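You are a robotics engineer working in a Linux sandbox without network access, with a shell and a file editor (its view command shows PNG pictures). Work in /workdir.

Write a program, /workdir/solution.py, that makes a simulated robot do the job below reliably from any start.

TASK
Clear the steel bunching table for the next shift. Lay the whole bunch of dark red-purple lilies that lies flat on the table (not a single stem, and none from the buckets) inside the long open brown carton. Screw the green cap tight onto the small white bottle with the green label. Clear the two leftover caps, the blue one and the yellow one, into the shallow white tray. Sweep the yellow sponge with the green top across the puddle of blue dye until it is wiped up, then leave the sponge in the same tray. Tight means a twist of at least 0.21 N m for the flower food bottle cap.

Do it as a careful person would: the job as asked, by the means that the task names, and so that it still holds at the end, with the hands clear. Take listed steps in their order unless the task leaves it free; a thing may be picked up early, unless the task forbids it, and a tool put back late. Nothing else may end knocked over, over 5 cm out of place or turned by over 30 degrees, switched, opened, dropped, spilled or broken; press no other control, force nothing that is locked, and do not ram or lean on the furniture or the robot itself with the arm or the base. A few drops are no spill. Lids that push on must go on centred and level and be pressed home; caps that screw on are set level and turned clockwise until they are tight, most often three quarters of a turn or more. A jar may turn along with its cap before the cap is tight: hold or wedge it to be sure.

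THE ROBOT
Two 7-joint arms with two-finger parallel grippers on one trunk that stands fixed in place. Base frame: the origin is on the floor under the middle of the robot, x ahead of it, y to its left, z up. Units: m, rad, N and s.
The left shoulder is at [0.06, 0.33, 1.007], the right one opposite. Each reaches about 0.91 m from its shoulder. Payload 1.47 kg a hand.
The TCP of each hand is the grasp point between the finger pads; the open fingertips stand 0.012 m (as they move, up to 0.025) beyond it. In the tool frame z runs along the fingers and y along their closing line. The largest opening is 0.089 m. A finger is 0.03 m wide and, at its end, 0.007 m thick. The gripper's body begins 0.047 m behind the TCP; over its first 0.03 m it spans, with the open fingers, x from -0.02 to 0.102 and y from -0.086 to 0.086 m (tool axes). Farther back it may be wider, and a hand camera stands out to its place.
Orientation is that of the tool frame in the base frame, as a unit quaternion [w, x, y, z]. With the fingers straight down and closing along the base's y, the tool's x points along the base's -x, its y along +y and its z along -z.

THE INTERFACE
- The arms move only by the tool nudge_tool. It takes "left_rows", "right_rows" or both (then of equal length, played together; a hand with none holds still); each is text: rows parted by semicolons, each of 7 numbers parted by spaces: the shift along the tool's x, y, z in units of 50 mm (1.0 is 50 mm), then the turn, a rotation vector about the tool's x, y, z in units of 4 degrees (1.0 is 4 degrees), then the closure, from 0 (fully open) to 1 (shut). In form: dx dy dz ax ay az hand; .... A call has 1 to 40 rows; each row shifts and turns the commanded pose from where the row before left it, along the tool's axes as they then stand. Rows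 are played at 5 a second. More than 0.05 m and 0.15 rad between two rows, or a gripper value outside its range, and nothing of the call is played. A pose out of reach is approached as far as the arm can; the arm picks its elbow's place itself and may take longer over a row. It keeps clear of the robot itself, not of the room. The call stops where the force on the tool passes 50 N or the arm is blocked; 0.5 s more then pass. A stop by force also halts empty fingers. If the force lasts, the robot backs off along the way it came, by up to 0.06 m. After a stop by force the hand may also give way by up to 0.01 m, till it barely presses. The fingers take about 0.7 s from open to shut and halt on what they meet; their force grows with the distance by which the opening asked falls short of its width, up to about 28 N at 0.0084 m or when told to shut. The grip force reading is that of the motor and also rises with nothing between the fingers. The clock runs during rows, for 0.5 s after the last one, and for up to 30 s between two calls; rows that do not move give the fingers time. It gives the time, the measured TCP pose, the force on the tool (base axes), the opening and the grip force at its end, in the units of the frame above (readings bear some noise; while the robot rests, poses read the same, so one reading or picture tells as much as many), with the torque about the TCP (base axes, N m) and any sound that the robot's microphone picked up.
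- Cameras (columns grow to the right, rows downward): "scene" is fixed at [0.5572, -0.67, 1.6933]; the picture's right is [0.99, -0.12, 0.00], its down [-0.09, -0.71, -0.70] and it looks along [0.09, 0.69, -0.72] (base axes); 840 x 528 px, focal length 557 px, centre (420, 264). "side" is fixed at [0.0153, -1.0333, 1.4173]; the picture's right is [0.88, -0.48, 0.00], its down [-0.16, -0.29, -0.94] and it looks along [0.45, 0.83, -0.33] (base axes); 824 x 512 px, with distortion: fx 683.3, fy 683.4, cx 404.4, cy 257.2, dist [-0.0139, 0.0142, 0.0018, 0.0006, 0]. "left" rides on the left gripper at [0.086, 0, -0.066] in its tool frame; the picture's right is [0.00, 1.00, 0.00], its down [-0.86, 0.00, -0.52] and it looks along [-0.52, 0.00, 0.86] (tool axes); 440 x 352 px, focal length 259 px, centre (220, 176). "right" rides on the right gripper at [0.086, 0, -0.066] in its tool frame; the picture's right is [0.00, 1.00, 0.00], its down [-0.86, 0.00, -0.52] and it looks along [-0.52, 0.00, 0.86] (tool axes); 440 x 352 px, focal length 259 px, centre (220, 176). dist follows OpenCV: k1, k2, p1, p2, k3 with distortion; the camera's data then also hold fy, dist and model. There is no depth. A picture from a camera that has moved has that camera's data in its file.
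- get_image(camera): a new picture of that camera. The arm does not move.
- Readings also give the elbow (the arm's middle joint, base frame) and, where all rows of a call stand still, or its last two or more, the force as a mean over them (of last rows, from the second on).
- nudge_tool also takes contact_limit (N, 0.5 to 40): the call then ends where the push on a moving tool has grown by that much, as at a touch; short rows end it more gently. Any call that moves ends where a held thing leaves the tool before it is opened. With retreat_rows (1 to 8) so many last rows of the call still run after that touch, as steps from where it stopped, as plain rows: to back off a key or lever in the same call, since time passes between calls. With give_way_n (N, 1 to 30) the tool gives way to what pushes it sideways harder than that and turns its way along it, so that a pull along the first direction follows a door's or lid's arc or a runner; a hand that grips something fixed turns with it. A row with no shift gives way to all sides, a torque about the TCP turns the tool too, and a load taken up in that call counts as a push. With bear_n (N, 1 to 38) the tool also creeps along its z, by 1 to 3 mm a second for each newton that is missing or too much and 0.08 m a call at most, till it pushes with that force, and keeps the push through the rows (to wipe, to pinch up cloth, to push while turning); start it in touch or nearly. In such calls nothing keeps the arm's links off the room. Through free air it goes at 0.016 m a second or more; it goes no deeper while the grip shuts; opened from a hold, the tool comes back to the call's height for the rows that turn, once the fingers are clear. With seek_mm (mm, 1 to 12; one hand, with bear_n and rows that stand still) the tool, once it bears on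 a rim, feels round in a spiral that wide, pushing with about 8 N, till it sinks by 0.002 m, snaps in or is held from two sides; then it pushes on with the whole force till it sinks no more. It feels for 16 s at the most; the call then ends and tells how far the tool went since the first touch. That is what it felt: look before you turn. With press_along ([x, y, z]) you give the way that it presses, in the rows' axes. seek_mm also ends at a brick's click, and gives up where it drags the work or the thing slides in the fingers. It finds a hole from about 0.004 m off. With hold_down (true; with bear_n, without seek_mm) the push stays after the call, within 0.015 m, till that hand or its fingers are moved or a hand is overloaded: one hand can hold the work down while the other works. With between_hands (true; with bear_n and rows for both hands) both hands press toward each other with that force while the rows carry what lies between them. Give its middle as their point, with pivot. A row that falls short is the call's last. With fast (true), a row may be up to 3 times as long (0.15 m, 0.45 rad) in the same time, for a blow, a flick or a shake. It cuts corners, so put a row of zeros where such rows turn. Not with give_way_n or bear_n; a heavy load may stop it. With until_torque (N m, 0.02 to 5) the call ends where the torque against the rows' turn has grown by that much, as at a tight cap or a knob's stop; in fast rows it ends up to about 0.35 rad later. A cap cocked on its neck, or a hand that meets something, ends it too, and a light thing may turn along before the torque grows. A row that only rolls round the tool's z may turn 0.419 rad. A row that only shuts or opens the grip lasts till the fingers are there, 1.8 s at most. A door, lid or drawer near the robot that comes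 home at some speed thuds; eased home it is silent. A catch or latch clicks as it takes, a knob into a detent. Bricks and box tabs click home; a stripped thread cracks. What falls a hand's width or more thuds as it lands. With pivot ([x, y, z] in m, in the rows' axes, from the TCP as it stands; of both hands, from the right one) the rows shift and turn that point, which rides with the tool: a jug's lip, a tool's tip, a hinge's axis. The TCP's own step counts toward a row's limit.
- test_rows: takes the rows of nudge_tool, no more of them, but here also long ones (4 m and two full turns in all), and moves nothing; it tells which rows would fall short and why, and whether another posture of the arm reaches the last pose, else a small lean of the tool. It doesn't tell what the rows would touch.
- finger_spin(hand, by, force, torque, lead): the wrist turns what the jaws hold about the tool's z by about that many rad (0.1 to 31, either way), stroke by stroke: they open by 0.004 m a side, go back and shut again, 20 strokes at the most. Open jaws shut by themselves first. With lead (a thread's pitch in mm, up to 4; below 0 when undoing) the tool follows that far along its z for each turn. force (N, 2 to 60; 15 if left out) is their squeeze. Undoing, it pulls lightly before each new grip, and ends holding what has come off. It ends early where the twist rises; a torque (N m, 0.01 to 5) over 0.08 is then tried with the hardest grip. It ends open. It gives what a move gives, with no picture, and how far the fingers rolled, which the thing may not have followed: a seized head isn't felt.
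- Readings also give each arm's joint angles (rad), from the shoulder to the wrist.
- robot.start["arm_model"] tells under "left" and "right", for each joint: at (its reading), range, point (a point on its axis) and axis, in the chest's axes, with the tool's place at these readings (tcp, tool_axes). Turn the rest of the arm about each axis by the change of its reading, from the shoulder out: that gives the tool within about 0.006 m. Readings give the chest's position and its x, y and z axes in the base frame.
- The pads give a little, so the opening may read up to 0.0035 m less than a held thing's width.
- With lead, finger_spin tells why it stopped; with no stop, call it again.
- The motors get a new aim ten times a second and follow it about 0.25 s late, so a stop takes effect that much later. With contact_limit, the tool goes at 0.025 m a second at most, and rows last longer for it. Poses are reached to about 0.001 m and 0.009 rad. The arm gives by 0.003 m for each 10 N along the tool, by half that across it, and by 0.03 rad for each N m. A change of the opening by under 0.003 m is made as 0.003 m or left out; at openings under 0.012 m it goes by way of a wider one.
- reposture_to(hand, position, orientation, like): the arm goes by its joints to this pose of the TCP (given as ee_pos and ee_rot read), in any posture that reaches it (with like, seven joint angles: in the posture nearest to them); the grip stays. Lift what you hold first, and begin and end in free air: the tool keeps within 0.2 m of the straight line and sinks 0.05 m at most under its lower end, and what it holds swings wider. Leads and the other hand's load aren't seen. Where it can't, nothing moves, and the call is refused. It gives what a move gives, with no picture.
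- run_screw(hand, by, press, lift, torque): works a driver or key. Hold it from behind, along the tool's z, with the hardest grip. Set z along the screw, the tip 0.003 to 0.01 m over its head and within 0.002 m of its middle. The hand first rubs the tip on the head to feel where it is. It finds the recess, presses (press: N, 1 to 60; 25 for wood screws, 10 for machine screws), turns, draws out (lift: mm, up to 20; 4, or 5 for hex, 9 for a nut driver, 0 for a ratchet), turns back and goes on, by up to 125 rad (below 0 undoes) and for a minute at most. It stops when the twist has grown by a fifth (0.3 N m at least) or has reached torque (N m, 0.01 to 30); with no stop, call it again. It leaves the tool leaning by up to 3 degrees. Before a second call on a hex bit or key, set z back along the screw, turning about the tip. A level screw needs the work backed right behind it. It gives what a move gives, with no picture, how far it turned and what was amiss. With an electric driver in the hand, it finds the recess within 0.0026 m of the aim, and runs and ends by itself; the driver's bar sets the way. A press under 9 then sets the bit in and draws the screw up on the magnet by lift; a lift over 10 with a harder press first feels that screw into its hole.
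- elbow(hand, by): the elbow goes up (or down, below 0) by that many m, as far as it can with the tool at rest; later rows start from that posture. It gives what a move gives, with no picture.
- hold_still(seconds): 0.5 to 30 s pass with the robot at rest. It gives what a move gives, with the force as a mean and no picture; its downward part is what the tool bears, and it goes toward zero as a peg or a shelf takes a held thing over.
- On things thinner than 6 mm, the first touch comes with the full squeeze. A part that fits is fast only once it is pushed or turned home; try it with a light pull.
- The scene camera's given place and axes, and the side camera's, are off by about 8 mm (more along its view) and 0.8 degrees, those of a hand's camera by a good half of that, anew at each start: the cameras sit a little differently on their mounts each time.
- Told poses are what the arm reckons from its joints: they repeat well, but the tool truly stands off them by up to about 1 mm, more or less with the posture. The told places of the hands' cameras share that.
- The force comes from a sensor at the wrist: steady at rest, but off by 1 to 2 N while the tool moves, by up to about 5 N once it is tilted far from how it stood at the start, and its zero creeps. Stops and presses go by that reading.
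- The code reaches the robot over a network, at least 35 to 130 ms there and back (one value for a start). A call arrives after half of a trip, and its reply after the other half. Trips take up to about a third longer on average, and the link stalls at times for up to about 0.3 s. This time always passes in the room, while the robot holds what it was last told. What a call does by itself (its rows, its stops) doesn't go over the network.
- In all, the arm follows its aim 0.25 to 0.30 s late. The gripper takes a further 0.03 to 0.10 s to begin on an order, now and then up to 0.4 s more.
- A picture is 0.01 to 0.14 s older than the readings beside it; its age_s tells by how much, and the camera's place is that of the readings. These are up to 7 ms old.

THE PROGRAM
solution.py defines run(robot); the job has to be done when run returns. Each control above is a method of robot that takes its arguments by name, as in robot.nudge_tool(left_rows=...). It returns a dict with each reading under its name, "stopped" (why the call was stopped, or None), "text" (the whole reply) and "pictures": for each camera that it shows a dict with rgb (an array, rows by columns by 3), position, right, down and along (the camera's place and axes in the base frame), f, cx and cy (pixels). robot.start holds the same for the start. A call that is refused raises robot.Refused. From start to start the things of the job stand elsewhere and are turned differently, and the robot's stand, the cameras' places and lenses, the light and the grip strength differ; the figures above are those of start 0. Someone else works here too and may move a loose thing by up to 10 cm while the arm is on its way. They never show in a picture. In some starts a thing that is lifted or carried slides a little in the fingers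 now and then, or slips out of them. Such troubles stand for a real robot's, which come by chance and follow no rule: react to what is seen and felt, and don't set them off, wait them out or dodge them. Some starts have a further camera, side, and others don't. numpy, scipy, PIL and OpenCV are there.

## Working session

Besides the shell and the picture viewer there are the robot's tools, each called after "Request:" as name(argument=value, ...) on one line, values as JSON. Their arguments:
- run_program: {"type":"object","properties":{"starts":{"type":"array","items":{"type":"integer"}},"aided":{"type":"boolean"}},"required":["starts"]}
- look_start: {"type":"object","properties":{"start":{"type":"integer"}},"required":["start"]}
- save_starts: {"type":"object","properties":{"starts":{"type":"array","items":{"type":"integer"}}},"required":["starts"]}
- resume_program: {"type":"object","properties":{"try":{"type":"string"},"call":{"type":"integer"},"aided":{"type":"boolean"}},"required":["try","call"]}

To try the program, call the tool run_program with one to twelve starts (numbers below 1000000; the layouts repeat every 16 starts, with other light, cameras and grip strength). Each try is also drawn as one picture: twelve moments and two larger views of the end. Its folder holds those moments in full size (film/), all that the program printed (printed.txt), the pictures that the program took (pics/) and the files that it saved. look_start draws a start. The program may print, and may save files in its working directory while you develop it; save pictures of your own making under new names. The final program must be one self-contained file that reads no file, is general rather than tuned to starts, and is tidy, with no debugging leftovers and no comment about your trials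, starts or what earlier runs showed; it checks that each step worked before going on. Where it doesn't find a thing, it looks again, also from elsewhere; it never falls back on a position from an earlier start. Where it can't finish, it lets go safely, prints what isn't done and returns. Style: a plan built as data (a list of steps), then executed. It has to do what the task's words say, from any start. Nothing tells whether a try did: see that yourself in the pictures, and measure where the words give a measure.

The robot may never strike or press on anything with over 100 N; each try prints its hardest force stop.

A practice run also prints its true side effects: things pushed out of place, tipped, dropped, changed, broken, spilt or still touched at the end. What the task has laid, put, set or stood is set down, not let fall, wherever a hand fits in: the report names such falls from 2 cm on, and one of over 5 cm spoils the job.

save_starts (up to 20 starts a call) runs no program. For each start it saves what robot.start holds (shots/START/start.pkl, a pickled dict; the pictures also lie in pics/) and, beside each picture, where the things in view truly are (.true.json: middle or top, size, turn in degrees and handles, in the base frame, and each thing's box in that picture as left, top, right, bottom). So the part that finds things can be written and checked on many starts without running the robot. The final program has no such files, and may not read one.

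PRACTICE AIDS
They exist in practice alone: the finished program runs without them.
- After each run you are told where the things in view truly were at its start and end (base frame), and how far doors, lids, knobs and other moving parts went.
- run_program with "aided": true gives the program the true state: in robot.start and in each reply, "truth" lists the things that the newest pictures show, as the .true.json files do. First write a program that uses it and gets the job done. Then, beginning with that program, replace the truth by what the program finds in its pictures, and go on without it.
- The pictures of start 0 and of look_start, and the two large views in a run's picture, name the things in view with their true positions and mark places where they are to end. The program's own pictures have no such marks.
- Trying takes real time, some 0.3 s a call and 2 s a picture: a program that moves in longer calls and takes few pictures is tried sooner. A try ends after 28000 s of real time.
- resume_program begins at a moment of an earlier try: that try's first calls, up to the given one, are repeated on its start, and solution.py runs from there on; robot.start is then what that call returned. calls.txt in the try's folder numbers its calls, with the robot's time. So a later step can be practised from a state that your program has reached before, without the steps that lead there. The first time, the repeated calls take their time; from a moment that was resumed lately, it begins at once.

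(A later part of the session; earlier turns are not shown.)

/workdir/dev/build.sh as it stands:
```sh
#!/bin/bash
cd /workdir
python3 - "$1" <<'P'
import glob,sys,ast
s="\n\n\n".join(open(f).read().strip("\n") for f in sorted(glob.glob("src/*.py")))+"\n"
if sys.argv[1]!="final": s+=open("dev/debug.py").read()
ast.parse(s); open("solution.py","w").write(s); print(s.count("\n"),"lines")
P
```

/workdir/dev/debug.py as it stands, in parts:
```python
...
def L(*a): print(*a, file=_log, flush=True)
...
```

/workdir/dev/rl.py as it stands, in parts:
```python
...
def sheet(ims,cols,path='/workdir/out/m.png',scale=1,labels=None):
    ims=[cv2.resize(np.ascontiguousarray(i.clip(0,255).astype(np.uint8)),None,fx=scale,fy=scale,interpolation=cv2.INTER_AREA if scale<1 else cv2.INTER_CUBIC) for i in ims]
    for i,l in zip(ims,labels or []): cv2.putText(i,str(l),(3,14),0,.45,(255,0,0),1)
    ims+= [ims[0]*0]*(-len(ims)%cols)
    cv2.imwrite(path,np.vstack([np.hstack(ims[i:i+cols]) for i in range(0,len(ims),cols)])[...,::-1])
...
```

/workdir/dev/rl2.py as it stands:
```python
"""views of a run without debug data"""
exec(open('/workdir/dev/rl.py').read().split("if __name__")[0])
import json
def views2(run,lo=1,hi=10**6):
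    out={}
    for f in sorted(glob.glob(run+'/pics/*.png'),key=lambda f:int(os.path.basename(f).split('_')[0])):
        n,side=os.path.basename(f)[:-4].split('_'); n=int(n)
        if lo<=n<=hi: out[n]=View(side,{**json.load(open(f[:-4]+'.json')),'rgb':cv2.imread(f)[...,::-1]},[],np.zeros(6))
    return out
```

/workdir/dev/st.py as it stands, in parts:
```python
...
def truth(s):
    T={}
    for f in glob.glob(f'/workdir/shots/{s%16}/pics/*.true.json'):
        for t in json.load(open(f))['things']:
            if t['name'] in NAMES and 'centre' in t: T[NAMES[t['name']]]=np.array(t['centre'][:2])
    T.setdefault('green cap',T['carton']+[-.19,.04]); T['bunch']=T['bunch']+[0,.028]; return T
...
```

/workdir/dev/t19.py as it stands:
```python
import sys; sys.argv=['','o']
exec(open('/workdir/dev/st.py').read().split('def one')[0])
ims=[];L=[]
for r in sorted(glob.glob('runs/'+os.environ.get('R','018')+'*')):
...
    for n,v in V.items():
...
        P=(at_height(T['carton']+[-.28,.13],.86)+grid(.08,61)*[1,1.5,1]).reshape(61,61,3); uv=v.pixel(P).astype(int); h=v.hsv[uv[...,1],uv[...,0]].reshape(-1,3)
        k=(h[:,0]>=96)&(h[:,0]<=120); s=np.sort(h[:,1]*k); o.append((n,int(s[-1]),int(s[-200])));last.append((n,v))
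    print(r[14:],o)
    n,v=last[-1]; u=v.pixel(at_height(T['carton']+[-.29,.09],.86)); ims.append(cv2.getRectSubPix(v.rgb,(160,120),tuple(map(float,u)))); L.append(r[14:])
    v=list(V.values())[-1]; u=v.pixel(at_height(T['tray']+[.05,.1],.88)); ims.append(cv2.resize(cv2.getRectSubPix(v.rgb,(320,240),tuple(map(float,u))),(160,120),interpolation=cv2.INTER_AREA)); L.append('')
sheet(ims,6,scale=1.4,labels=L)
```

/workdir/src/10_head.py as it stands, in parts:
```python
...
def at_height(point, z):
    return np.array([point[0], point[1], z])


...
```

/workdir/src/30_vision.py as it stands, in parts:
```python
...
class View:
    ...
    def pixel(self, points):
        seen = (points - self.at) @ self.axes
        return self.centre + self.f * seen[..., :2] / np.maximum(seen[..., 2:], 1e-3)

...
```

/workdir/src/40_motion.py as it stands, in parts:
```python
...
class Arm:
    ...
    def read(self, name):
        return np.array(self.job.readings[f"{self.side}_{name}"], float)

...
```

```bash
cd /workdir; dev/build.sh final; sed 's/ F \[.* w / w /; s/wipe_dye>//; s/ t[0-9.]* / /; s/{[^}]*}//g' runs/022_start370438/log.txt | grep -v ' left \|LOOK\|saw' | cut -c1-190 | head -44
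```

```text
1751 lines
PRINT [ 0.5235 -0.1892  1.1404  1.0786  0.4096  0.598 ] [ 0.523  -0.1887  1.1402  1.0811  0.4093  0.5969] [ 0.4193 -0.3299  1.2311  0.0001  0.6415  0.    ] [ 0.3998  0.4503  1.2164 -0.      
#1 _run_code><module>>unwind right n5  p [ 0.522 -0.188  1.148  1.068  0.419  0.602] sl0.232 w 0.0467 4.9 q [2.6, -1.3, -0.7, 1.6, 1.7, -1.7, -3.1] el [0.31, -0.45, 1.12]  
#2 _run_module_as_main>_run_code><module>>unwind>reposture right n1  p [ 0.509 -0.302  1.295  0.642  1.063  0.569] sl0.268 w 0.0467 5.7 q [1.9, -1.1, -0.6, 1.8, 1.8, -1.2, -2.8] el [0.16, -0
#3 _run_module_as_main>_run_code><module>>unwind>reposture right n1  p [ 0.455 -0.325  1.383  0.458  1.478  0.381] sl0.300 w 0.0467 4.6 q [1.4, -1.0, -0.4, 2.0, 1.8, -0.9, -2.5] el [0.04, -0
#4 _run_module_as_main>_run_code><module>>unwind>reposture right n1  p [ 0.461 -0.295  1.358  0.449  1.553  0.266] sl0.333 w 0.0467 5.3 q [0.8, -0.8, -0.2, 2.2, 1.7, -0.5, -2.2] el [-0.05, -
#5 _run_module_as_main>_run_code><module>>unwind>reposture right n1  p [ 0.473 -0.313  1.391  0.039  1.641  0.38 ] sl0.314 w 0.0467 5.1 q [0.6, -0.8, -0.2, 2.2, 1.6, -0.3, -1.6] el [-0.08, -
#6 _run_module_as_main>_run_code><module>>unwind>reposture right n1  p [ 0.475 -0.328  1.413 -0.32   1.658  0.507] sl0.298 w 0.0467 5.9 q [0.4, -0.8, -0.2, 2.2, 1.5, 0.0, -1.0] el [-0.1, -0.
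#7 _run_module_as_main>_run_code><module>>unwind>reposture right n1  p [ 0.471 -0.342  1.422 -0.667  1.609  0.641] sl0.285 w 0.0467 5.4 q [0.2, -0.8, -0.2, 2.2, 1.5, 0.3, -0.5] el [-0.11, -0
#8 _run_module_as_main>_run_code><module>>unwind>reposture right n1  p [ 0.461 -0.278  1.39  -0.18   1.25   0.751] sl0.264 w 0.0467 5.0 q [0.2, -0.8, -0.1, 2.2, 1.0, 0.6, -0.3] el [-0.11, -0
#9 _run_module_as_main>_run_code><module>>unwind>reposture right n1  p [ 0.448 -0.268  1.308  0.021  0.913  0.469] sl0.249 w 0.0467 5.1 q [0.1, -0.8, -0.1, 2.2, 0.5, 0.8, -0.2] el [-0.11, -0
#10 _run_module_as_main>_run_code><module>>unwind>reposture right n1  p [ 0.419 -0.33   1.231  0.     0.645 -0.002] sl0.244 w 0.0467 5.1 q [0.0, -0.8, 0.0, 2.2, -0.0, 1.1, 0.0] el [-0.11, -0
#11 _run_module_as_main>_run_code><module>>unwind>reposture right n1  p [ 0.4   -0.45   1.217 -0.002  0.662 -0.001] sl0.254 w 0.0467 5.1 q [-0.0, -0.8, -0.3, 2.2, -0.0, 1.1, -0.3] el [-0.13,
PRINT unwound [-0.014 -0.843 -0.271  2.241 -0.045  1.079 -0.253] True
===== wipe up the dye
    choose_stroke -> (array([ 0.535 , -0.0237,  0.8972, -0.1133,  0.6577, -0.0741]), array([ 0.5549,  0.1511,  0.8972, -0.1133,  0.6577, -0.0741])) 0.5s
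#13 go>move right n12  p [ 0.426 -0.367  1.041 -0.108  0.659 -0.074] sl0.409 w 0.0467 5.5 q [-0.1, -0.9, -0.0, 2.8, -0.0, 0.6, 0.0] el [-0.13, -0.32, 1.23]  
#15 go>move right n12  p [ 0.484 -0.181  0.977 -0.047  0.655 -0.03 ] sl0.369 w 0.0467 5.1 q [-0.2, -0.5, 0.6, 2.7, -0.1, 0.3, 0.6] el [-0.03, -0.28, 1.29]  
#16 go right n1  p [ 0.484 -0.181  0.977 -0.047  0.655 -0.03 ] sl0.369 w 0.0467 5.3 q [-0.0, -0.4, 0.4, 2.7, -0.3, 0.3, 0.7] el [-0.02, -0.31, 1.29]  
#18 go>move right n12  p [ 0.536 -0.024  0.911 -0.114  0.659 -0.076] sl0.254 w 0.0467 4.9 q [-0.3, 0.3, 1.0, 2.1, -1.3, 0.7, 1.7] el [0.18, -0.32, 1.28]  
#19 lower right n1  p [ 0.534 -0.024  0.904 -0.112  0.661 -0.074] sl0.257 w 0.0467 5.1 q [-0.3, 0.3, 1.0, 2.1, -1.3, 0.7, 1.8] el [0.19, -0.32, 1.27]  
#20 lower right n11  p [ 0.534 -0.023  0.898 -0.112  0.655 -0.071] sl0.257 w 0.0474 5.9 q [-0.3, 0.3, 1.0, 2.1, -1.3, 0.7, 1.8] el [0.19, -0.32, 1.27] STOP touch 
#21 wipe_dye right n30  p [ 0.535 -0.02   0.894 -0.11   0.661 -0.067] sl0.256 w 0.0474 6.9 q [-0.1, 0.3, 0.9, 2.1, -1.3, 0.7, 1.8] el [0.19, -0.31, 1.27]  
#22 move right n2  p [ 0.535 -0.027  0.909 -0.116  0.652 -0.077] sl0.256 w 0.0467 4.7 q [-0.2, 0.3, 0.9, 2.1, -1.2, 0.7, 1.7] el [0.17, -0.31, 1.28]  
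#23 bring_over_tray>go right n1  p [ 0.535 -0.027  0.909 -0.118  0.652 -0.079] sl0.255 w 0.0467 4.9 q [0.2, 0.2, 0.5, 2.2, -1.1, 0.6, 1.6] el [0.16, -0.29, 1.29]  
#25 bring_over_tray>go>move right n11  p [ 0.502 -0.144  0.952  0.232  0.679 -0.065] sl0.347 w 0.0467 5.2 q [0.1, -0.2, 0.3, 2.5, -0.9, 0.3, 1.0] el [0.04, -0.31, 1.3]  
#27 bring_over_tray>go>move right n11  p [ 0.544 -0.234  0.968  0.533  0.517  0.143] sl0.318 w 0.0467 5.1 q [0.5, -0.2, -0.3, 2.5, -0.0, 0.3, -0.3] el [0.05, -0.35, 1.3]  
#29 bring_over_tray>go>move right n11  p [ 0.55  -0.245  0.955  0.974  0.315  0.398] sl0.278 w 0.0467 5.3 q [0.7, -0.1, -0.7, 2.3, 0.5, 0.6, -1.3] el [0.09, -0.35, 1.3]  
#30 bring_over_tray>go right n1  p [ 0.55  -0.246  0.955  0.974  0.315  0.398] sl0.278 w 0.0467 5.1 q [0.7, -0.1, -0.7, 2.3, 0.5, 0.6, -1.3] el [0.09, -0.35, 1.3]  
#32 bring_over_tray>go>move right n10  p [ 0.559 -0.258  0.945  1.369  0.129  0.644] sl0.229 w 0.0467 5.2 q [0.6, 0.1, -0.8, 2.1, 0.9, 1.1, -2.0] el [0.15, -0.31, 1.29]  
===== wipe up the dye True 557.1
PRINT wipe up the dye True
===== leave the sponge in the tray
#39 stow_sponge>put_in_tray>bring_over_tray>go right n1  p [ 0.559 -0.258  0.945  1.367  0.129  0.644] sl0.230 w 0.0467 5.5 q [0.6, 0.1, -0.8, 2.1, 0.9, 1.1, -2.0] el [0.15, -0.31, 1.29]  
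#41 put_in_tray>bring_over_tray>go>move right n4  p [ 0.558 -0.257  0.943  1.207  0.233  0.616] sl0.256 w 0.0467 4.9 q [0.7, 0.1, -0.7, 2.2, 0.9, 0.9, -1.8] el [0.12, -0.32, 1.3]  
#42 stow_sponge>put_in_tray>lower right n2  p [ 0.558 -0.257  0.907  1.207  0.232  0.618] sl0.265 w 0.0467 5.9 q [0.6, 0.1, -0.7, 2.2, 1.0, 0.9, -2.0] el [0.14, -0.31, 1.29]  
#43 stow_sponge>put_in_tray>lower right n10  p [ 0.558 -0.258  0.902  1.207  0.233  0.616] sl0.266 w 0.0474 6.6 q [0.7, 0.2, -0.8, 2.2, 1.0, 0.9, -2.0] el [0.15, -0.31, 1.29] STOP touch 
#44 stow_sponge>put_in_tray>let_go>grip right n2  p [ 0.558 -0.257  0.902  1.208  0.23   0.609] sl0.266 w 0.0752 0.0 q [0.7, 0.2, -0.8, 2.2, 1.0, 0.9, -2.0] el [0.15, -0.31, 1.29]  
#45 stow_sponge>put_in_tray>move right n3  p [ 0.558 -0.257  0.962  1.205  0.228  0.609] sl0.248 w 0.0752 0.0 q [0.7, 0.0, -0.8, 2.2, 0.8, 0.9, -1.8] el [0.12, -0.33, 1.3]  
#51 lies_in_tray>locate>look_from>go right n1  p [ 0.558 -0.257  0.961  1.203  0.229  0.609] sl0.249 w 0.0752 0.0 q [0.7, 0.0, -0.8, 2.2, 0.8, 0.9, -1.8] el [0.12, -0.33, 1.3]  
#53 locate>look_from>go>move right n9  p [ 0.539 -0.255  1.09   0.594  0.452  0.308] sl0.248 w 0.0752 0.1 q [0.5, -0.4, -0.4, 2.2, 0.2, 0.8, -0.6] el [0.02, -0.38, 1.3]  
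#55 locate>look_from>go>move right n9  p [ 0.52  -0.251  1.218  0.004  0.658 -0.005] sl0.205 w 0.0752 0.2 q [0.2, -0.5, -0.0, 2.0, -0.2, 0.9, 0.3] el [-0.02, -0.35, 1.29]  
#56 lies_in_tray>locate>look_from>grip right n2  p [ 0.52  -0.251  1.218  0.006  0.658 -0.004] sl0.205 w 0.089 0.0 q [0.2, -0.5, -0.0, 2.0, -0.2, 0.9, 0.3] el [-0.02, -0.35, 1.29]  
#59 locate>look_from>go>move right n1  p [ 0.52  -0.252  1.219  0.004  0.668  0.003] sl0.207 w 0.089 0.0 q [0.2, -0.5, -0.0, 2.0, -0.2, 0.9, 0.3] el [-0.02, -0.35, 1.29]  
===== leave the sponge in the tray True 585.7
```

```bash
cd /workdir; dev/build.sh final; awk 'length>120' solution.py; rm -rf bak/src_023; cp -r src bak/src_023; cp solution.py bak/solution_023.py
```

```text
1751 lines
```

Request:
run_program(starts=[640006,320012,480014,800007,960006,160004,240011,720013,560000,880003,112009,336012])

```text
start 640006: the program ran to its end; ended at 557 s after 329 calls; force stops 0; side effects: none; picture: runs/023_start640006/film.png
truly, at the start (base frame, m): alstroemeria bunch middle [0.549, 0.423, 0.9], turned -88.0 degrees; open bouquet carton middle [0.85, -0.05, 0.922], turned -90.0 degrees; flower food bottle middle [0.609, -0.099, 0.944], turned 83.0 degrees; blue dye bottle cap middle [0.67, 0.19, 0.868], turned -90.0 degrees; ornament tray middle [0.589, -0.252, 0.877], turned 1.0 degrees; buffer bottle cap middle [0.67, 0.09, 0.868], turned -90.0 degrees; sponge middle [0.52, -0.11, 0.876]; chrysanthemum bunch middle [0.721, 0.392, 1.137], turned -135.0 degrees
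truly, at the end (base frame, m): alstroemeria bunch middle [0.846, -0.008, 0.904], turned -101.0 degrees; open bouquet carton middle [0.85, -0.05, 0.922], turned -90.0 degrees; flower food bottle middle [0.609, -0.1, 0.944], turned 77.0 degrees; blue dye bottle cap middle [0.637, -0.222, 0.872], turned -70.0 degrees; ornament tray middle [0.589, -0.252, 0.877], turned 1.0 degrees; buffer bottle cap middle [0.643, -0.279, 0.872], turned 156.0 degrees; sponge middle [0.556, -0.268, 0.88]; daisy bunch middle [0.72, -0.499, 1.137], turned 135.0 degrees; chrysanthemum bunch middle [0.721, 0.392, 1.137], turned -135.0 degrees; chrysanthemum bunch middle [0.721, 0.551, 1.137], turned 135.0 degrees; flower food bottle cap middle [0.609, -0.1, 1.024], turned 22.0 degrees
All done.

start 320012: the program ran to its end; ended at 496 s after 318 calls; force stops 0; side effects: none; picture: runs/023_start320012/film.png
truly, at the start (base frame, m): alstroemeria bunch middle [0.549, 0.423, 0.9], turned -88.0 degrees; open bouquet carton middle [0.85, -0.05, 0.922], turned -90.0 degrees; flower food bottle middle [0.607, -0.097, 0.944], turned -88.0 degrees; blue dye bottle cap middle [0.67, 0.19, 0.868], turned -90.0 degrees; ornament tray middle [0.598, -0.271, 0.877], turned -91.0 degrees; buffer bottle cap middle [0.67, 0.09, 0.868], turned -90.0 degrees; sponge middle [0.516, -0.083, 0.876]; chrysanthemum bunch middle [0.721, 0.392, 1.137], turned -135.0 degrees
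truly, at the end (base frame, m): alstroemeria bunch middle [0.849, -0.007, 0.907], turned -101.0 degrees; open bouquet carton middle [0.85, -0.05, 0.922], turned -90.0 degrees; flower food bottle middle [0.607, -0.096, 0.944], turned -87.0 degrees; blue dye bottle cap middle [0.622, -0.322, 0.872], turned -150.0 degrees; ornament tray middle [0.598, -0.271, 0.877], turned -91.0 degrees; buffer bottle cap middle [0.568, -0.322, 0.872], turned -149.0 degrees; sponge middle [0.597, -0.242, 0.88]; daisy bunch middle [0.72, -0.499, 1.137], turned 135.0 degrees; chrysanthemum bunch middle [0.721, 0.392, 1.137], turned -135.0 degrees; chrysanthemum bunch middle [0.721, 0.551, 1.137], turned 135.0 degrees
All done.

start 480014: the program ran to its end; ended at 490 s after 321 calls; force stops 0; side effects: none; picture: runs/023_start480014/film.png
truly, at the start (base frame, m): alstroemeria bunch middle [0.549, 0.423, 0.9], turned -88.0 degrees; open bouquet carton middle [0.85, -0.05, 0.922], turned -90.0 degrees; flower food bottle middle [0.617, -0.089, 0.944], turned 111.0 degrees; blue dye bottle cap middle [0.67, 0.19, 0.868], turned -90.0 degrees; ornament tray middle [0.551, -0.275, 0.877], turned 3.0 degrees; buffer bottle cap middle [0.67, 0.09, 0.868], turned -90.0 degrees; sponge middle [0.498, -0.1, 0.876]; chrysanthemum bunch middle [0.721, 0.392, 1.137], turned -135.0 degrees
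truly, at the end (base frame, m): alstroemeria bunch middle [0.851, -0.001, 0.907], turned -101.0 degrees; open bouquet carton middle [0.85, -0.05, 0.922], turned -90.0 degrees; flower food bottle middle [0.619, -0.088, 0.944], turned 108.0 degrees; blue dye bottle cap middle [0.603, -0.298, 0.872], turned 172.0 degrees; ornament tray middle [0.551, -0.275, 0.877], turned 3.0 degrees; buffer bottle cap middle [0.604, -0.245, 0.872], turned -70.0 degrees; sponge middle [0.52, -0.274, 0.88]; daisy bunch middle [0.72, -0.499, 1.137], turned 135.0 degrees; chrysanthemum bunch middle [0.721, 0.392, 1.137], turned -135.0 degrees; chrysanthemum bunch middle [0.721, 0.551, 1.137], turned 135.0 degrees; daisy bunch middle [0.72, -0.659, 1.137], turned -135.0 degrees
All done.

start 800007: the program ran to its end; ended at 528 s after 340 calls; force stops 0; side effects: none; picture: runs/023_start800007/film.png
truly, at the start (base frame, m): alstroemeria bunch middle [0.549, 0.473, 0.9], turned -88.0 degrees; open bouquet carton middle [0.85, 0.0, 0.922], turned -90.0 degrees; flower food bottle middle [0.626, -0.059, 0.944], turned -6.0 degrees; blue dye bottle cap middle [0.67, 0.24, 0.868], turned -90.0 degrees; ornament tray middle [0.566, -0.241, 0.877], turned -1.0 degrees; buffer bottle cap middle [0.67, 0.14, 0.868], turned -90.0 degrees; sponge middle [0.51, -0.067, 0.876]
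truly, at the end (base frame, m): alstroemeria bunch middle [0.854, 0.041, 0.904], turned -103.0 degrees; open bouquet carton middle [0.85, 0.0, 0.922], turned -90.0 degrees; flower food bottle middle [0.64, -0.067, 0.944], turned -9.0 degrees; blue dye bottle cap middle [0.616, -0.266, 0.872], turned -109.0 degrees; ornament tray middle [0.566, -0.241, 0.877], turned -1.0 degrees; buffer bottle cap middle [0.618, -0.212, 0.872], turned -70.0 degrees; sponge middle [0.534, -0.24, 0.88]; chrysanthemum bunch middle [0.721, 0.442, 1.137], turned -135.0 degrees; daisy bunch middle [0.72, -0.449, 1.137], turned 135.0 degrees; chrysanthemum bunch middle [0.721, 0.601, 1.137], turned 135.0 degrees
All done.

start 960006: the program ran to its end; ended at 510 s after 323 calls; force stops 0; side effects: none; picture: runs/023_start960006/film.png
truly, at the start (base frame, m): alstroemeria bunch middle [0.549, 0.423, 0.9], turned -88.0 degrees; open bouquet carton middle [0.85, -0.05, 0.922], turned -90.0 degrees; flower food bottle middle [0.609, -0.099, 0.944], turned 83.0 degrees; blue dye bottle cap middle [0.67, 0.19, 0.868], turned -90.0 degrees; ornament tray middle [0.589, -0.252, 0.877], turned 1.0 degrees; buffer bottle cap middle [0.67, 0.09, 0.868], turned -90.0 degrees; sponge middle [0.52, -0.11, 0.876]
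truly, at the end (base frame, m): alstroemeria bunch middle [0.847, -0.004, 0.904], turned -101.0 degrees; open bouquet carton middle [0.85, -0.05, 0.922], turned -90.0 degrees; flower food bottle middle [0.61, -0.098, 0.944], turned 76.0 degrees; blue dye bottle cap middle [0.638, -0.225, 0.872], turned -70.0 degrees; ornament tray middle [0.589, -0.252, 0.877], turned 1.0 degrees; buffer bottle cap middle [0.638, -0.276, 0.872], turned 146.0 degrees; sponge middle [0.557, -0.253, 0.88]; daisy bunch middle [0.72, -0.499, 1.137], turned 135.0 degrees; chrysanthemum bunch middle [0.721, 0.392, 1.137], turned -135.0 degrees; chrysanthemum bunch middle [0.721, 0.551, 1.137], turned 135.0 degrees; daisy bunch middle [0.72, -0.659, 1.137], turned -135.0 degrees
All done.

start 160004: the program ran to its end; ended at 557 s after 356 calls; force stops 0; side effects: none; picture: runs/023_start160004/film.png
truly, at the start (base frame, m): alstroemeria bunch middle [0.599, 0.473, 0.9], turned -88.0 degrees; open bouquet carton middle [0.9, 0.0, 0.922], turned -90.0 degrees; flower food bottle middle [0.678, -0.034, 0.944], turned -75.0 degrees; blue dye bottle cap middle [0.72, 0.24, 0.868], turned -90.0 degrees; ornament tray middle [0.63, -0.26, 0.877], turned 0.0 degrees; buffer bottle cap middle [0.72, 0.14, 0.868], turned -90.0 degrees; sponge middle [0.577, -0.017, 0.876]
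truly, at the end (base frame, m): alstroemeria bunch middle [0.902, 0.055, 0.904], turned -101.0 degrees; open bouquet carton middle [0.902, 0.006, 0.922], turned -90.0 degrees; flower food bottle middle [0.679, -0.033, 0.944], turned -76.0 degrees; blue dye bottle cap middle [0.576, -0.232, 0.872], turned -140.0 degrees; ornament tray middle [0.63, -0.26, 0.877], turned 0.0 degrees; buffer bottle cap middle [0.575, -0.286, 0.872], turned -144.0 degrees; sponge middle [0.669, -0.26, 0.88]; chrysanthemum bunch middle [0.771, 0.442, 1.137], turned -135.0 degrees; daisy bunch middle [0.77, -0.449, 1.137], turned 135.0 degrees; chrysanthemum bunch middle [0.771, 0.601, 1.137], turned 135.0 degrees; daisy bunch middle [0.77, -0.609, 1.137], turned -135.0 degrees
All done.

start 240011: the program ran to its end; ended at 549 s after 348 calls; force stops 0; side effects: none; picture: runs/023_start240011/film.png
truly, at the start (base frame, m): alstroemeria bunch middle [0.599, 0.373, 0.9], turned -88.0 degrees; open bouquet carton middle [0.9, -0.1, 0.922], turned -90.0 degrees; flower food bottle middle [0.731, -0.189, 0.944], turned -9.0 degrees; blue dye bottle cap middle [0.72, 0.14, 0.868], turned -90.0 degrees; ornament tray middle [0.63, -0.36, 0.877], turned 0.0 degrees; buffer bottle cap middle [0.72, 0.04, 0.868], turned -90.0 degrees; sponge middle [0.537, -0.105, 0.876]
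truly, at the end (base frame, m): alstroemeria bunch middle [0.896, -0.046, 0.904], turned -100.0 degrees; open bouquet carton middle [0.902, -0.094, 0.922], turned -90.0 degrees; flower food bottle middle [0.728, -0.187, 0.944], turned -13.0 degrees; blue dye bottle cap middle [0.68, -0.384, 0.872], turned 177.0 degrees; ornament tray middle [0.63, -0.36, 0.877], turned 0.0 degrees; buffer bottle cap middle [0.68, -0.333, 0.872], turned -80.0 degrees; sponge middle [0.596, -0.359, 0.88]; chrysanthemum bunch middle [0.77, 0.501, 1.137], turned 135.0 degrees; daisy bunch middle [0.77, -0.549, 1.137], turned 135.0 degrees; chrysanthemum bunch middle [0.77, 0.342, 1.137], turned -135.0 degrees
All done.

start 720013: the program ran to its end; ended at 526 s after 356 calls; force stops 0; side effects: none; picture: runs/023_start720013/film.png
truly, at the start (base frame, m): alstroemeria bunch middle [0.549, 0.473, 0.9], turned -88.0 degrees; open bouquet carton middle [0.85, 0.0, 0.922], turned -90.0 degrees; flower food bottle middle [0.634, -0.067, 0.944], turned 40.0 degrees; blue dye bottle cap middle [0.67, 0.24, 0.868], turned -90.0 degrees; ornament tray middle [0.611, -0.225, 0.877], turned -1.0 degrees; buffer bottle cap middle [0.67, 0.14, 0.868], turned -90.0 degrees; sponge middle [0.491, -0.055, 0.876]
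truly, at the end (base frame, m): alstroemeria bunch middle [0.854, 0.033, 0.904], turned -94.0 degrees; open bouquet carton middle [0.85, 0.0, 0.922], turned -90.0 degrees; flower food bottle middle [0.633, -0.066, 0.944], turned 40.0 degrees; blue dye bottle cap middle [0.558, -0.197, 0.872], turned 112.0 degrees; ornament tray middle [0.611, -0.225, 0.877], turned -1.0 degrees; buffer bottle cap middle [0.555, -0.25, 0.872], turned -132.0 degrees; sponge middle [0.636, -0.226, 0.88]; daisy bunch middle [0.72, -0.449, 1.137], turned 135.0 degrees; chrysanthemum bunch middle [0.721, 0.442, 1.137], turned -135.0 degrees; chrysanthemum bunch middle [0.721, 0.601, 1.137], turned 135.0 degrees; daisy bunch middle [0.72, -0.609, 1.137], turned -135.0 degrees
All done.

start 560000: the program ran to its end; ended at 582 s after 390 calls; force stops 0; side effects: none; picture: runs/023_start560000/film.png
truly, at the start (base frame, m): alstroemeria bunch middle [0.549, 0.473, 0.9], turned -88.0 degrees; open bouquet carton middle [0.85, 0.0, 0.922], turned -90.0 degrees; flower food bottle middle [0.634, -0.089, 0.944], turned -45.0 degrees; blue dye bottle cap middle [0.67, 0.24, 0.868], turned -90.0 degrees; ornament tray middle [0.58, -0.26, 0.877], turned 0.0 degrees; buffer bottle cap middle [0.67, 0.14, 0.868], turned -90.0 degrees; sponge middle [0.517, -0.089, 0.876]
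truly, at the end (base frame, m): alstroemeria bunch middle [0.86, 0.039, 0.904], turned -103.0 degrees; open bouquet carton middle [0.85, 0.0, 0.922], turned -90.0 degrees; flower food bottle middle [0.634, -0.088, 0.944], turned -42.0 degrees; blue dye bottle cap middle [0.629, -0.233, 0.872], turned -24.0 degrees; ornament tray middle [0.58, -0.26, 0.877], turned 0.0 degrees; buffer bottle cap middle [0.629, -0.285, 0.872], turned 142.0 degrees; sponge middle [0.546, -0.261, 0.88]; daisy bunch middle [0.72, -0.449, 1.137], turned 135.0 degrees; chrysanthemum bunch middle [0.721, 0.442, 1.137], turned -135.0 degrees; chrysanthemum bunch middle [0.721, 0.601, 1.137], turned 135.0 degrees; daisy bunch middle [0.72, -0.609, 1.137], turned -135.0 degrees
To put the blue cap in the tray: the blue cap slipped out
To put the blue cap in the tray: not done yet
All done.

start 880003: the program ran to its end; ended at 492 s after 320 calls; force stops 0; side effects: none; picture: runs/023_start880003/film.png
truly, at the start (base frame, m): alstroemeria bunch middle [0.549, 0.423, 0.9], turned -88.0 degrees; open bouquet carton middle [0.85, -0.05, 0.922], turned -90.0 degrees; flower food bottle middle [0.68, -0.156, 0.944], turned 15.0 degrees; blue dye bottle cap middle [0.67, 0.19, 0.868], turned -90.0 degrees; ornament tray middle [0.58, -0.31, 0.877], turned 0.0 degrees; buffer bottle cap middle [0.67, 0.09, 0.868], turned -90.0 degrees; sponge middle [0.546, -0.165, 0.876]
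truly, at the end (base frame, m): alstroemeria bunch middle [0.849, -0.008, 0.906], turned -101.0 degrees; open bouquet carton middle [0.85, -0.05, 0.922], turned -90.0 degrees; flower food bottle middle [0.679, -0.155, 0.944], turned 17.0 degrees; blue dye bottle cap middle [0.629, -0.281, 0.872], turned -65.0 degrees; ornament tray middle [0.58, -0.31, 0.877], turned 0.0 degrees; buffer bottle cap middle [0.632, -0.336, 0.872], turned 150.0 degrees; sponge middle [0.542, -0.309, 0.88]; daisy bunch middle [0.72, -0.499, 1.137], turned 135.0 degrees; chrysanthemum bunch middle [0.721, 0.392, 1.137], turned -135.0 degrees; chrysanthemum bunch middle [0.721, 0.551, 1.137], turned 135.0 degrees; daisy bunch middle [0.72, -0.659, 1.137], turned -135.0 degrees; flower food bottle cap middle [0.679, -0.155, 1.024], turned -19.0 degrees
All done.

start 112009: the program ran to its end; ended at 529 s after 330 calls; force stops 0; side effects: none; picture: runs/023_start112009/film.png
truly, at the start (base frame, m): alstroemeria bunch middle [0.549, 0.423, 0.9], turned -88.0 degrees; open bouquet carton middle [0.85, -0.05, 0.922], turned -90.0 degrees; flower food bottle middle [0.64, -0.093, 0.944], turned -84.0 degrees; blue dye bottle cap middle [0.67, 0.19, 0.868], turned -90.0 degrees; ornament tray middle [0.58, -0.31, 0.877], turned 0.0 degrees; buffer bottle cap middle [0.67, 0.09, 0.868], turned -90.0 degrees; sponge middle [0.527, -0.132, 0.876]
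truly, at the end (base frame, m): alstroemeria bunch middle [0.852, -0.004, 0.907], turned -101.0 degrees; open bouquet carton middle [0.85, -0.05, 0.922], turned -90.0 degrees; flower food bottle middle [0.64, -0.092, 0.944], turned -94.0 degrees; blue dye bottle cap middle [0.627, -0.282, 0.872], turned -66.0 degrees; ornament tray middle [0.58, -0.31, 0.877], turned 0.0 degrees; buffer bottle cap middle [0.63, -0.338, 0.872], turned 150.0 degrees; sponge middle [0.54, -0.31, 0.88]; daisy bunch middle [0.72, -0.499, 1.137], turned 135.0 degrees; chrysanthemum bunch middle [0.721, 0.392, 1.137], turned -135.0 degrees; chrysanthemum bunch middle [0.721, 0.551, 1.137], turned 135.0 degrees; daisy bunch middle [0.72, -0.659, 1.137], turned -135.0 degrees
All done.

start 336012: the program ran to its end; ended at 500 s after 317 calls; force stops 0; side effects: none; picture: runs/023_start336012/film.png
truly, at the start (base frame, m): alstroemeria bunch middle [0.549, 0.423, 0.9], turned -88.0 degrees; open bouquet carton middle [0.85, -0.05, 0.922], turned -90.0 degrees; flower food bottle middle [0.607, -0.097, 0.944], turned -88.0 degrees; blue dye bottle cap middle [0.67, 0.19, 0.868], turned -90.0 degrees; ornament tray middle [0.598, -0.271, 0.877], turned -90.0 degrees; buffer bottle cap middle [0.67, 0.09, 0.868], turned -90.0 degrees; sponge middle [0.516, -0.083, 0.876]
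truly, at the end (base frame, m): alstroemeria bunch middle [0.845, -0.007, 0.904], turned -100.0 degrees; open bouquet carton middle [0.85, -0.05, 0.922], turned -90.0 degrees; flower food bottle middle [0.607, -0.097, 0.944], turned -88.0 degrees; blue dye bottle cap middle [0.622, -0.207, 0.872], turned -97.0 degrees; ornament tray middle [0.598, -0.271, 0.877], turned -90.0 degrees; buffer bottle cap middle [0.57, -0.221, 0.872], turned -127.0 degrees; sponge middle [0.595, -0.311, 0.88]; daisy bunch middle [0.72, -0.499, 1.137], turned 135.0 degrees; chrysanthemum bunch middle [0.72, 0.392, 1.137], turned -135.0 degrees; chrysanthemum bunch middle [0.72, 0.551, 1.137], turned 135.0 degrees; daisy bunch middle [0.72, -0.658, 1.137], turned -135.0 degrees
All done.
```

```bash
cd /workdir && cmp solution.py bak/solution_023.py && echo same && R=023 timeout 300 python3 dev/t19.py
```

```text
same
112009 [(319, 140, 122), (350, 36, 7), (353, 10, 8)]
160004 [(337, 125, 112), (373, 10, 6), (376, 9, 7)]
240011 [(330, 120, 108), (365, 8, 6), (369, 9, 8)]
320012 [(298, 128, 112), (334, 7, 6), (337, 22, 14)]
336012 [(299, 123, 111), (332, 8, 5), (335, 10, 7)]
480014 [(311, 124, 109), (340, 7, 5), (343, 12, 8)]
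560000 [(350, 121, 112), (386, 49, 7), (407, 8, 6), (410, 9, 7)]
640006 [(312, 141, 121), (346, 31, 7), (349, 12, 8)]
720013 [(332, 139, 123), (368, 12, 9), (372, 12, 10)]
800007 [(321, 130, 115), (355, 12, 7), (358, 10, 7)]
880003 [(305, 131, 113), (338, 10, 6), (341, 22, 16)]
960006 [(302, 130, 116), (338, 8, 6), (341, 11, 8)]
```

View /workdir/out/m.png

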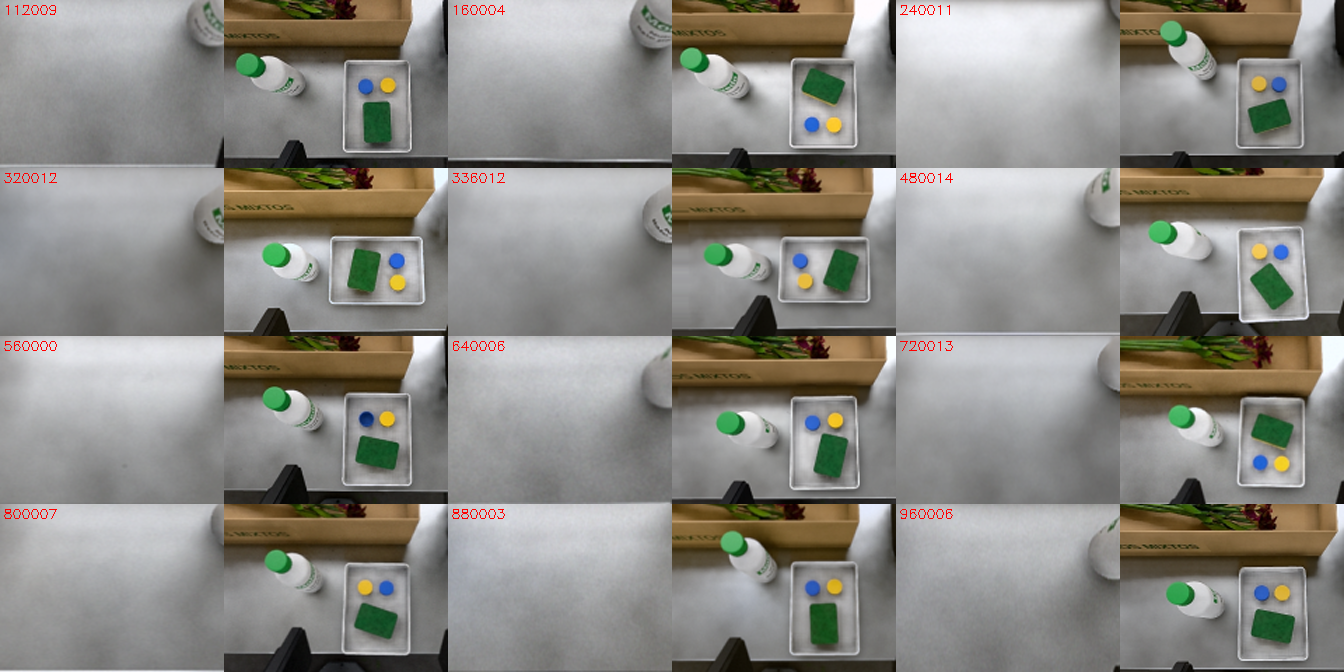

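```bash
cd /workdir && cat dev/t19.py; ls; ls -d */023* 2>/dev/null | head -20
```

```text
import sys; sys.argv=['','o']
exec(open('/workdir/dev/st.py').read().split('def one')[0])
ims=[];L=[]
for r in sorted(glob.glob('runs/'+os.environ.get('R','018')+'*')):
    T=truth(int(r.split('start')[1])); N=int(open(r+'/calls.txt').readlines()[-1].split()[0]); V=dict(list(views2(r,N-45).items())[-9:]); o=[]; last=[]
    for n,v in V.items():
        if v.side!='left' or v.at[1]<.06 or v.at[1]>.22 or abs(v.at[1]-.15)<.02 or v.at[2]<1.3: continue
        P=(at_height(T['carton']+[-.28,.13],.86)+grid(.08,61)*[1,1.5,1]).reshape(61,61,3); uv=v.pixel(P).astype(int); h=v.hsv[uv[...,1],uv[...,0]].reshape(-1,3)
        k=(h[:,0]>=96)&(h[:,0]<=120); s=np.sort(h[:,1]*k); o.append((n,int(s[-1]),int(s[-200])));last.append((n,v))
    print(r[14:],o)
    n,v=last[-1]; u=v.pixel(at_height(T['carton']+[-.29,.09],.86)); ims.append(cv2.getRectSubPix(v.rgb,(160,120),tuple(map(float,u)))); L.append(r[14:])
    v=list(V.values())[-1]; u=v.pixel(at_height(T['tray']+[.05,.1],.88)); ims.append(cv2.resize(cv2.getRectSubPix(v.rgb,(320,240),tuple(map(float,u))),(160,120),interpolation=cv2.INTER_AREA)); L.append('')
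sheet(ims,6,scale=1.4,labels=L)
bak
dev
out
pics
runs
shots
solution.py
src
start0
runs/023_start112009
runs/023_start160004
runs/023_start240011
runs/023_start320012
runs/023_start336012
runs/023_start480014
runs/023_start560000
runs/023_start640006
runs/023_start720013
runs/023_start800007
runs/023_start880003
runs/023_start960006
```

```bash
cd /workdir && for r in runs/023_*; do echo "== $r"; grep -i -E "N m|twist|torque|slip|again|not |All done" $r/printed.txt | cut -c1-160; done; ls runs/023_start560000 runs/023_start560000/pics | tail -20; cat runs/023_start560000/printed.txt
```

```text
== runs/023_start112009
All done.
== runs/023_start160004
All done.
== runs/023_start240011
All done.
== runs/023_start320012
All done.
== runs/023_start336012
All done.
== runs/023_start480014
All done.
== runs/023_start560000
To put the blue cap in the tray: the blue cap slipped out
To put the blue cap in the tray: not done yet
All done.
== runs/023_start640006
All done.
== runs/023_start720013
All done.
== runs/023_start800007
All done.
== runs/023_start880003
All done.
== runs/023_start960006
All done.
341_right.json
341_right.png
344_right.json
344_right.png
350_left.json
350_left.png
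359_right.json
359_right.png
363_right.json
363_right.png
386_left.json
386_left.png
407_left.json
407_left.png
410_left.json
410_left.png
427_right.json
427_right.png
428_right.json
428_right.png
To put the blue cap in the tray: the blue cap slipped out
To put the blue cap in the tray: not done yet
All done.
```

```bash
cd /workdir && cat > dev/t40.py <<'E'
import sys; sys.argv=['','o']
exec(open('/workdir/dev/st.py').read().split('def one')[0])
r='runs/023_start560000'; T=truth(560000); ims=[];L=[]
V=views2(r,340)
for n in (350,386,407,410):
    v=V[n]; u=v.pixel(at_height(T['carton']+[-.29,.09],.86)); ims.append(cv2.getRectSubPix(v.rgb,(160,120),tuple(map(float,u)))); L.append(str(n))
sheet(ims,2,scale=4,labels=L)
E
python3 dev/t40.py
```

```text
(no output)
```

View /workdir/out/m.png

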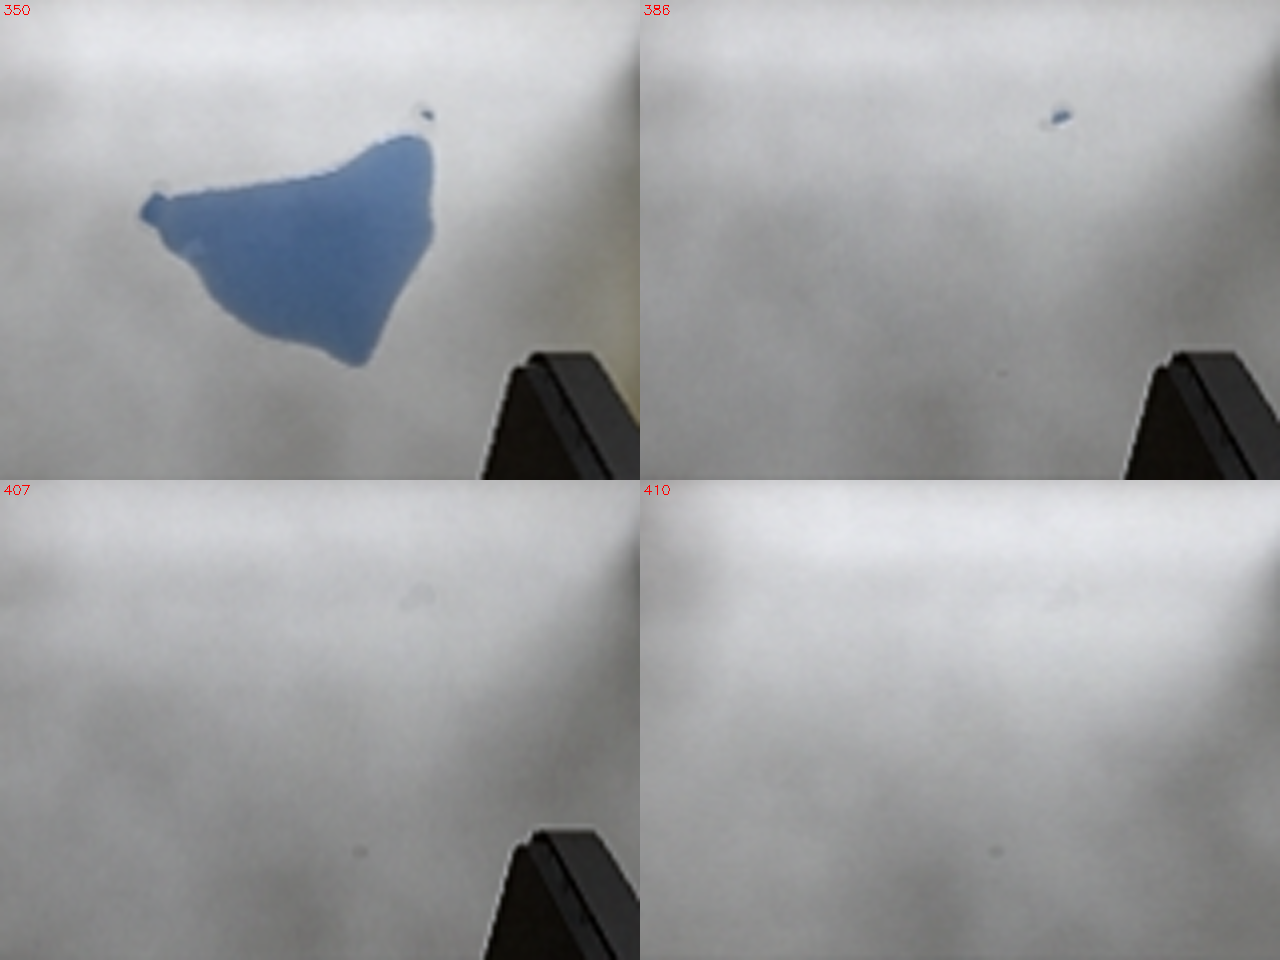

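```bash
cd /workdir && grep -n -i -E "TIGHT|until_torque" solution.py | head -30
```

```text
924:        self.cap_tight = False
1369:TIGHT_TWIST = 0.30          # N m, with a margin over the 0.21 that is asked for
1396:    job.bottle_capped, job.cap_turned_by, job.cap_tight = False, 0.0, False
1513:        reply = job.call("finger_spin", hand=arm.side, by=6.3, force=20, torque=TIGHT_TWIST, lead=THREAD_PITCH)
1516:            job.cap_tight = job.cap_turned_by > LEAST_TURN
1517:            if job.cap_tight:
1533:def tighten_cap(job):
1544:def cap_is_tight(job):
1545:    return cap_on_bottle(job) and job.cap_tight
1689:    Step("screw the green cap tight", tighten_cap, cap_is_tight, vital=True),
```

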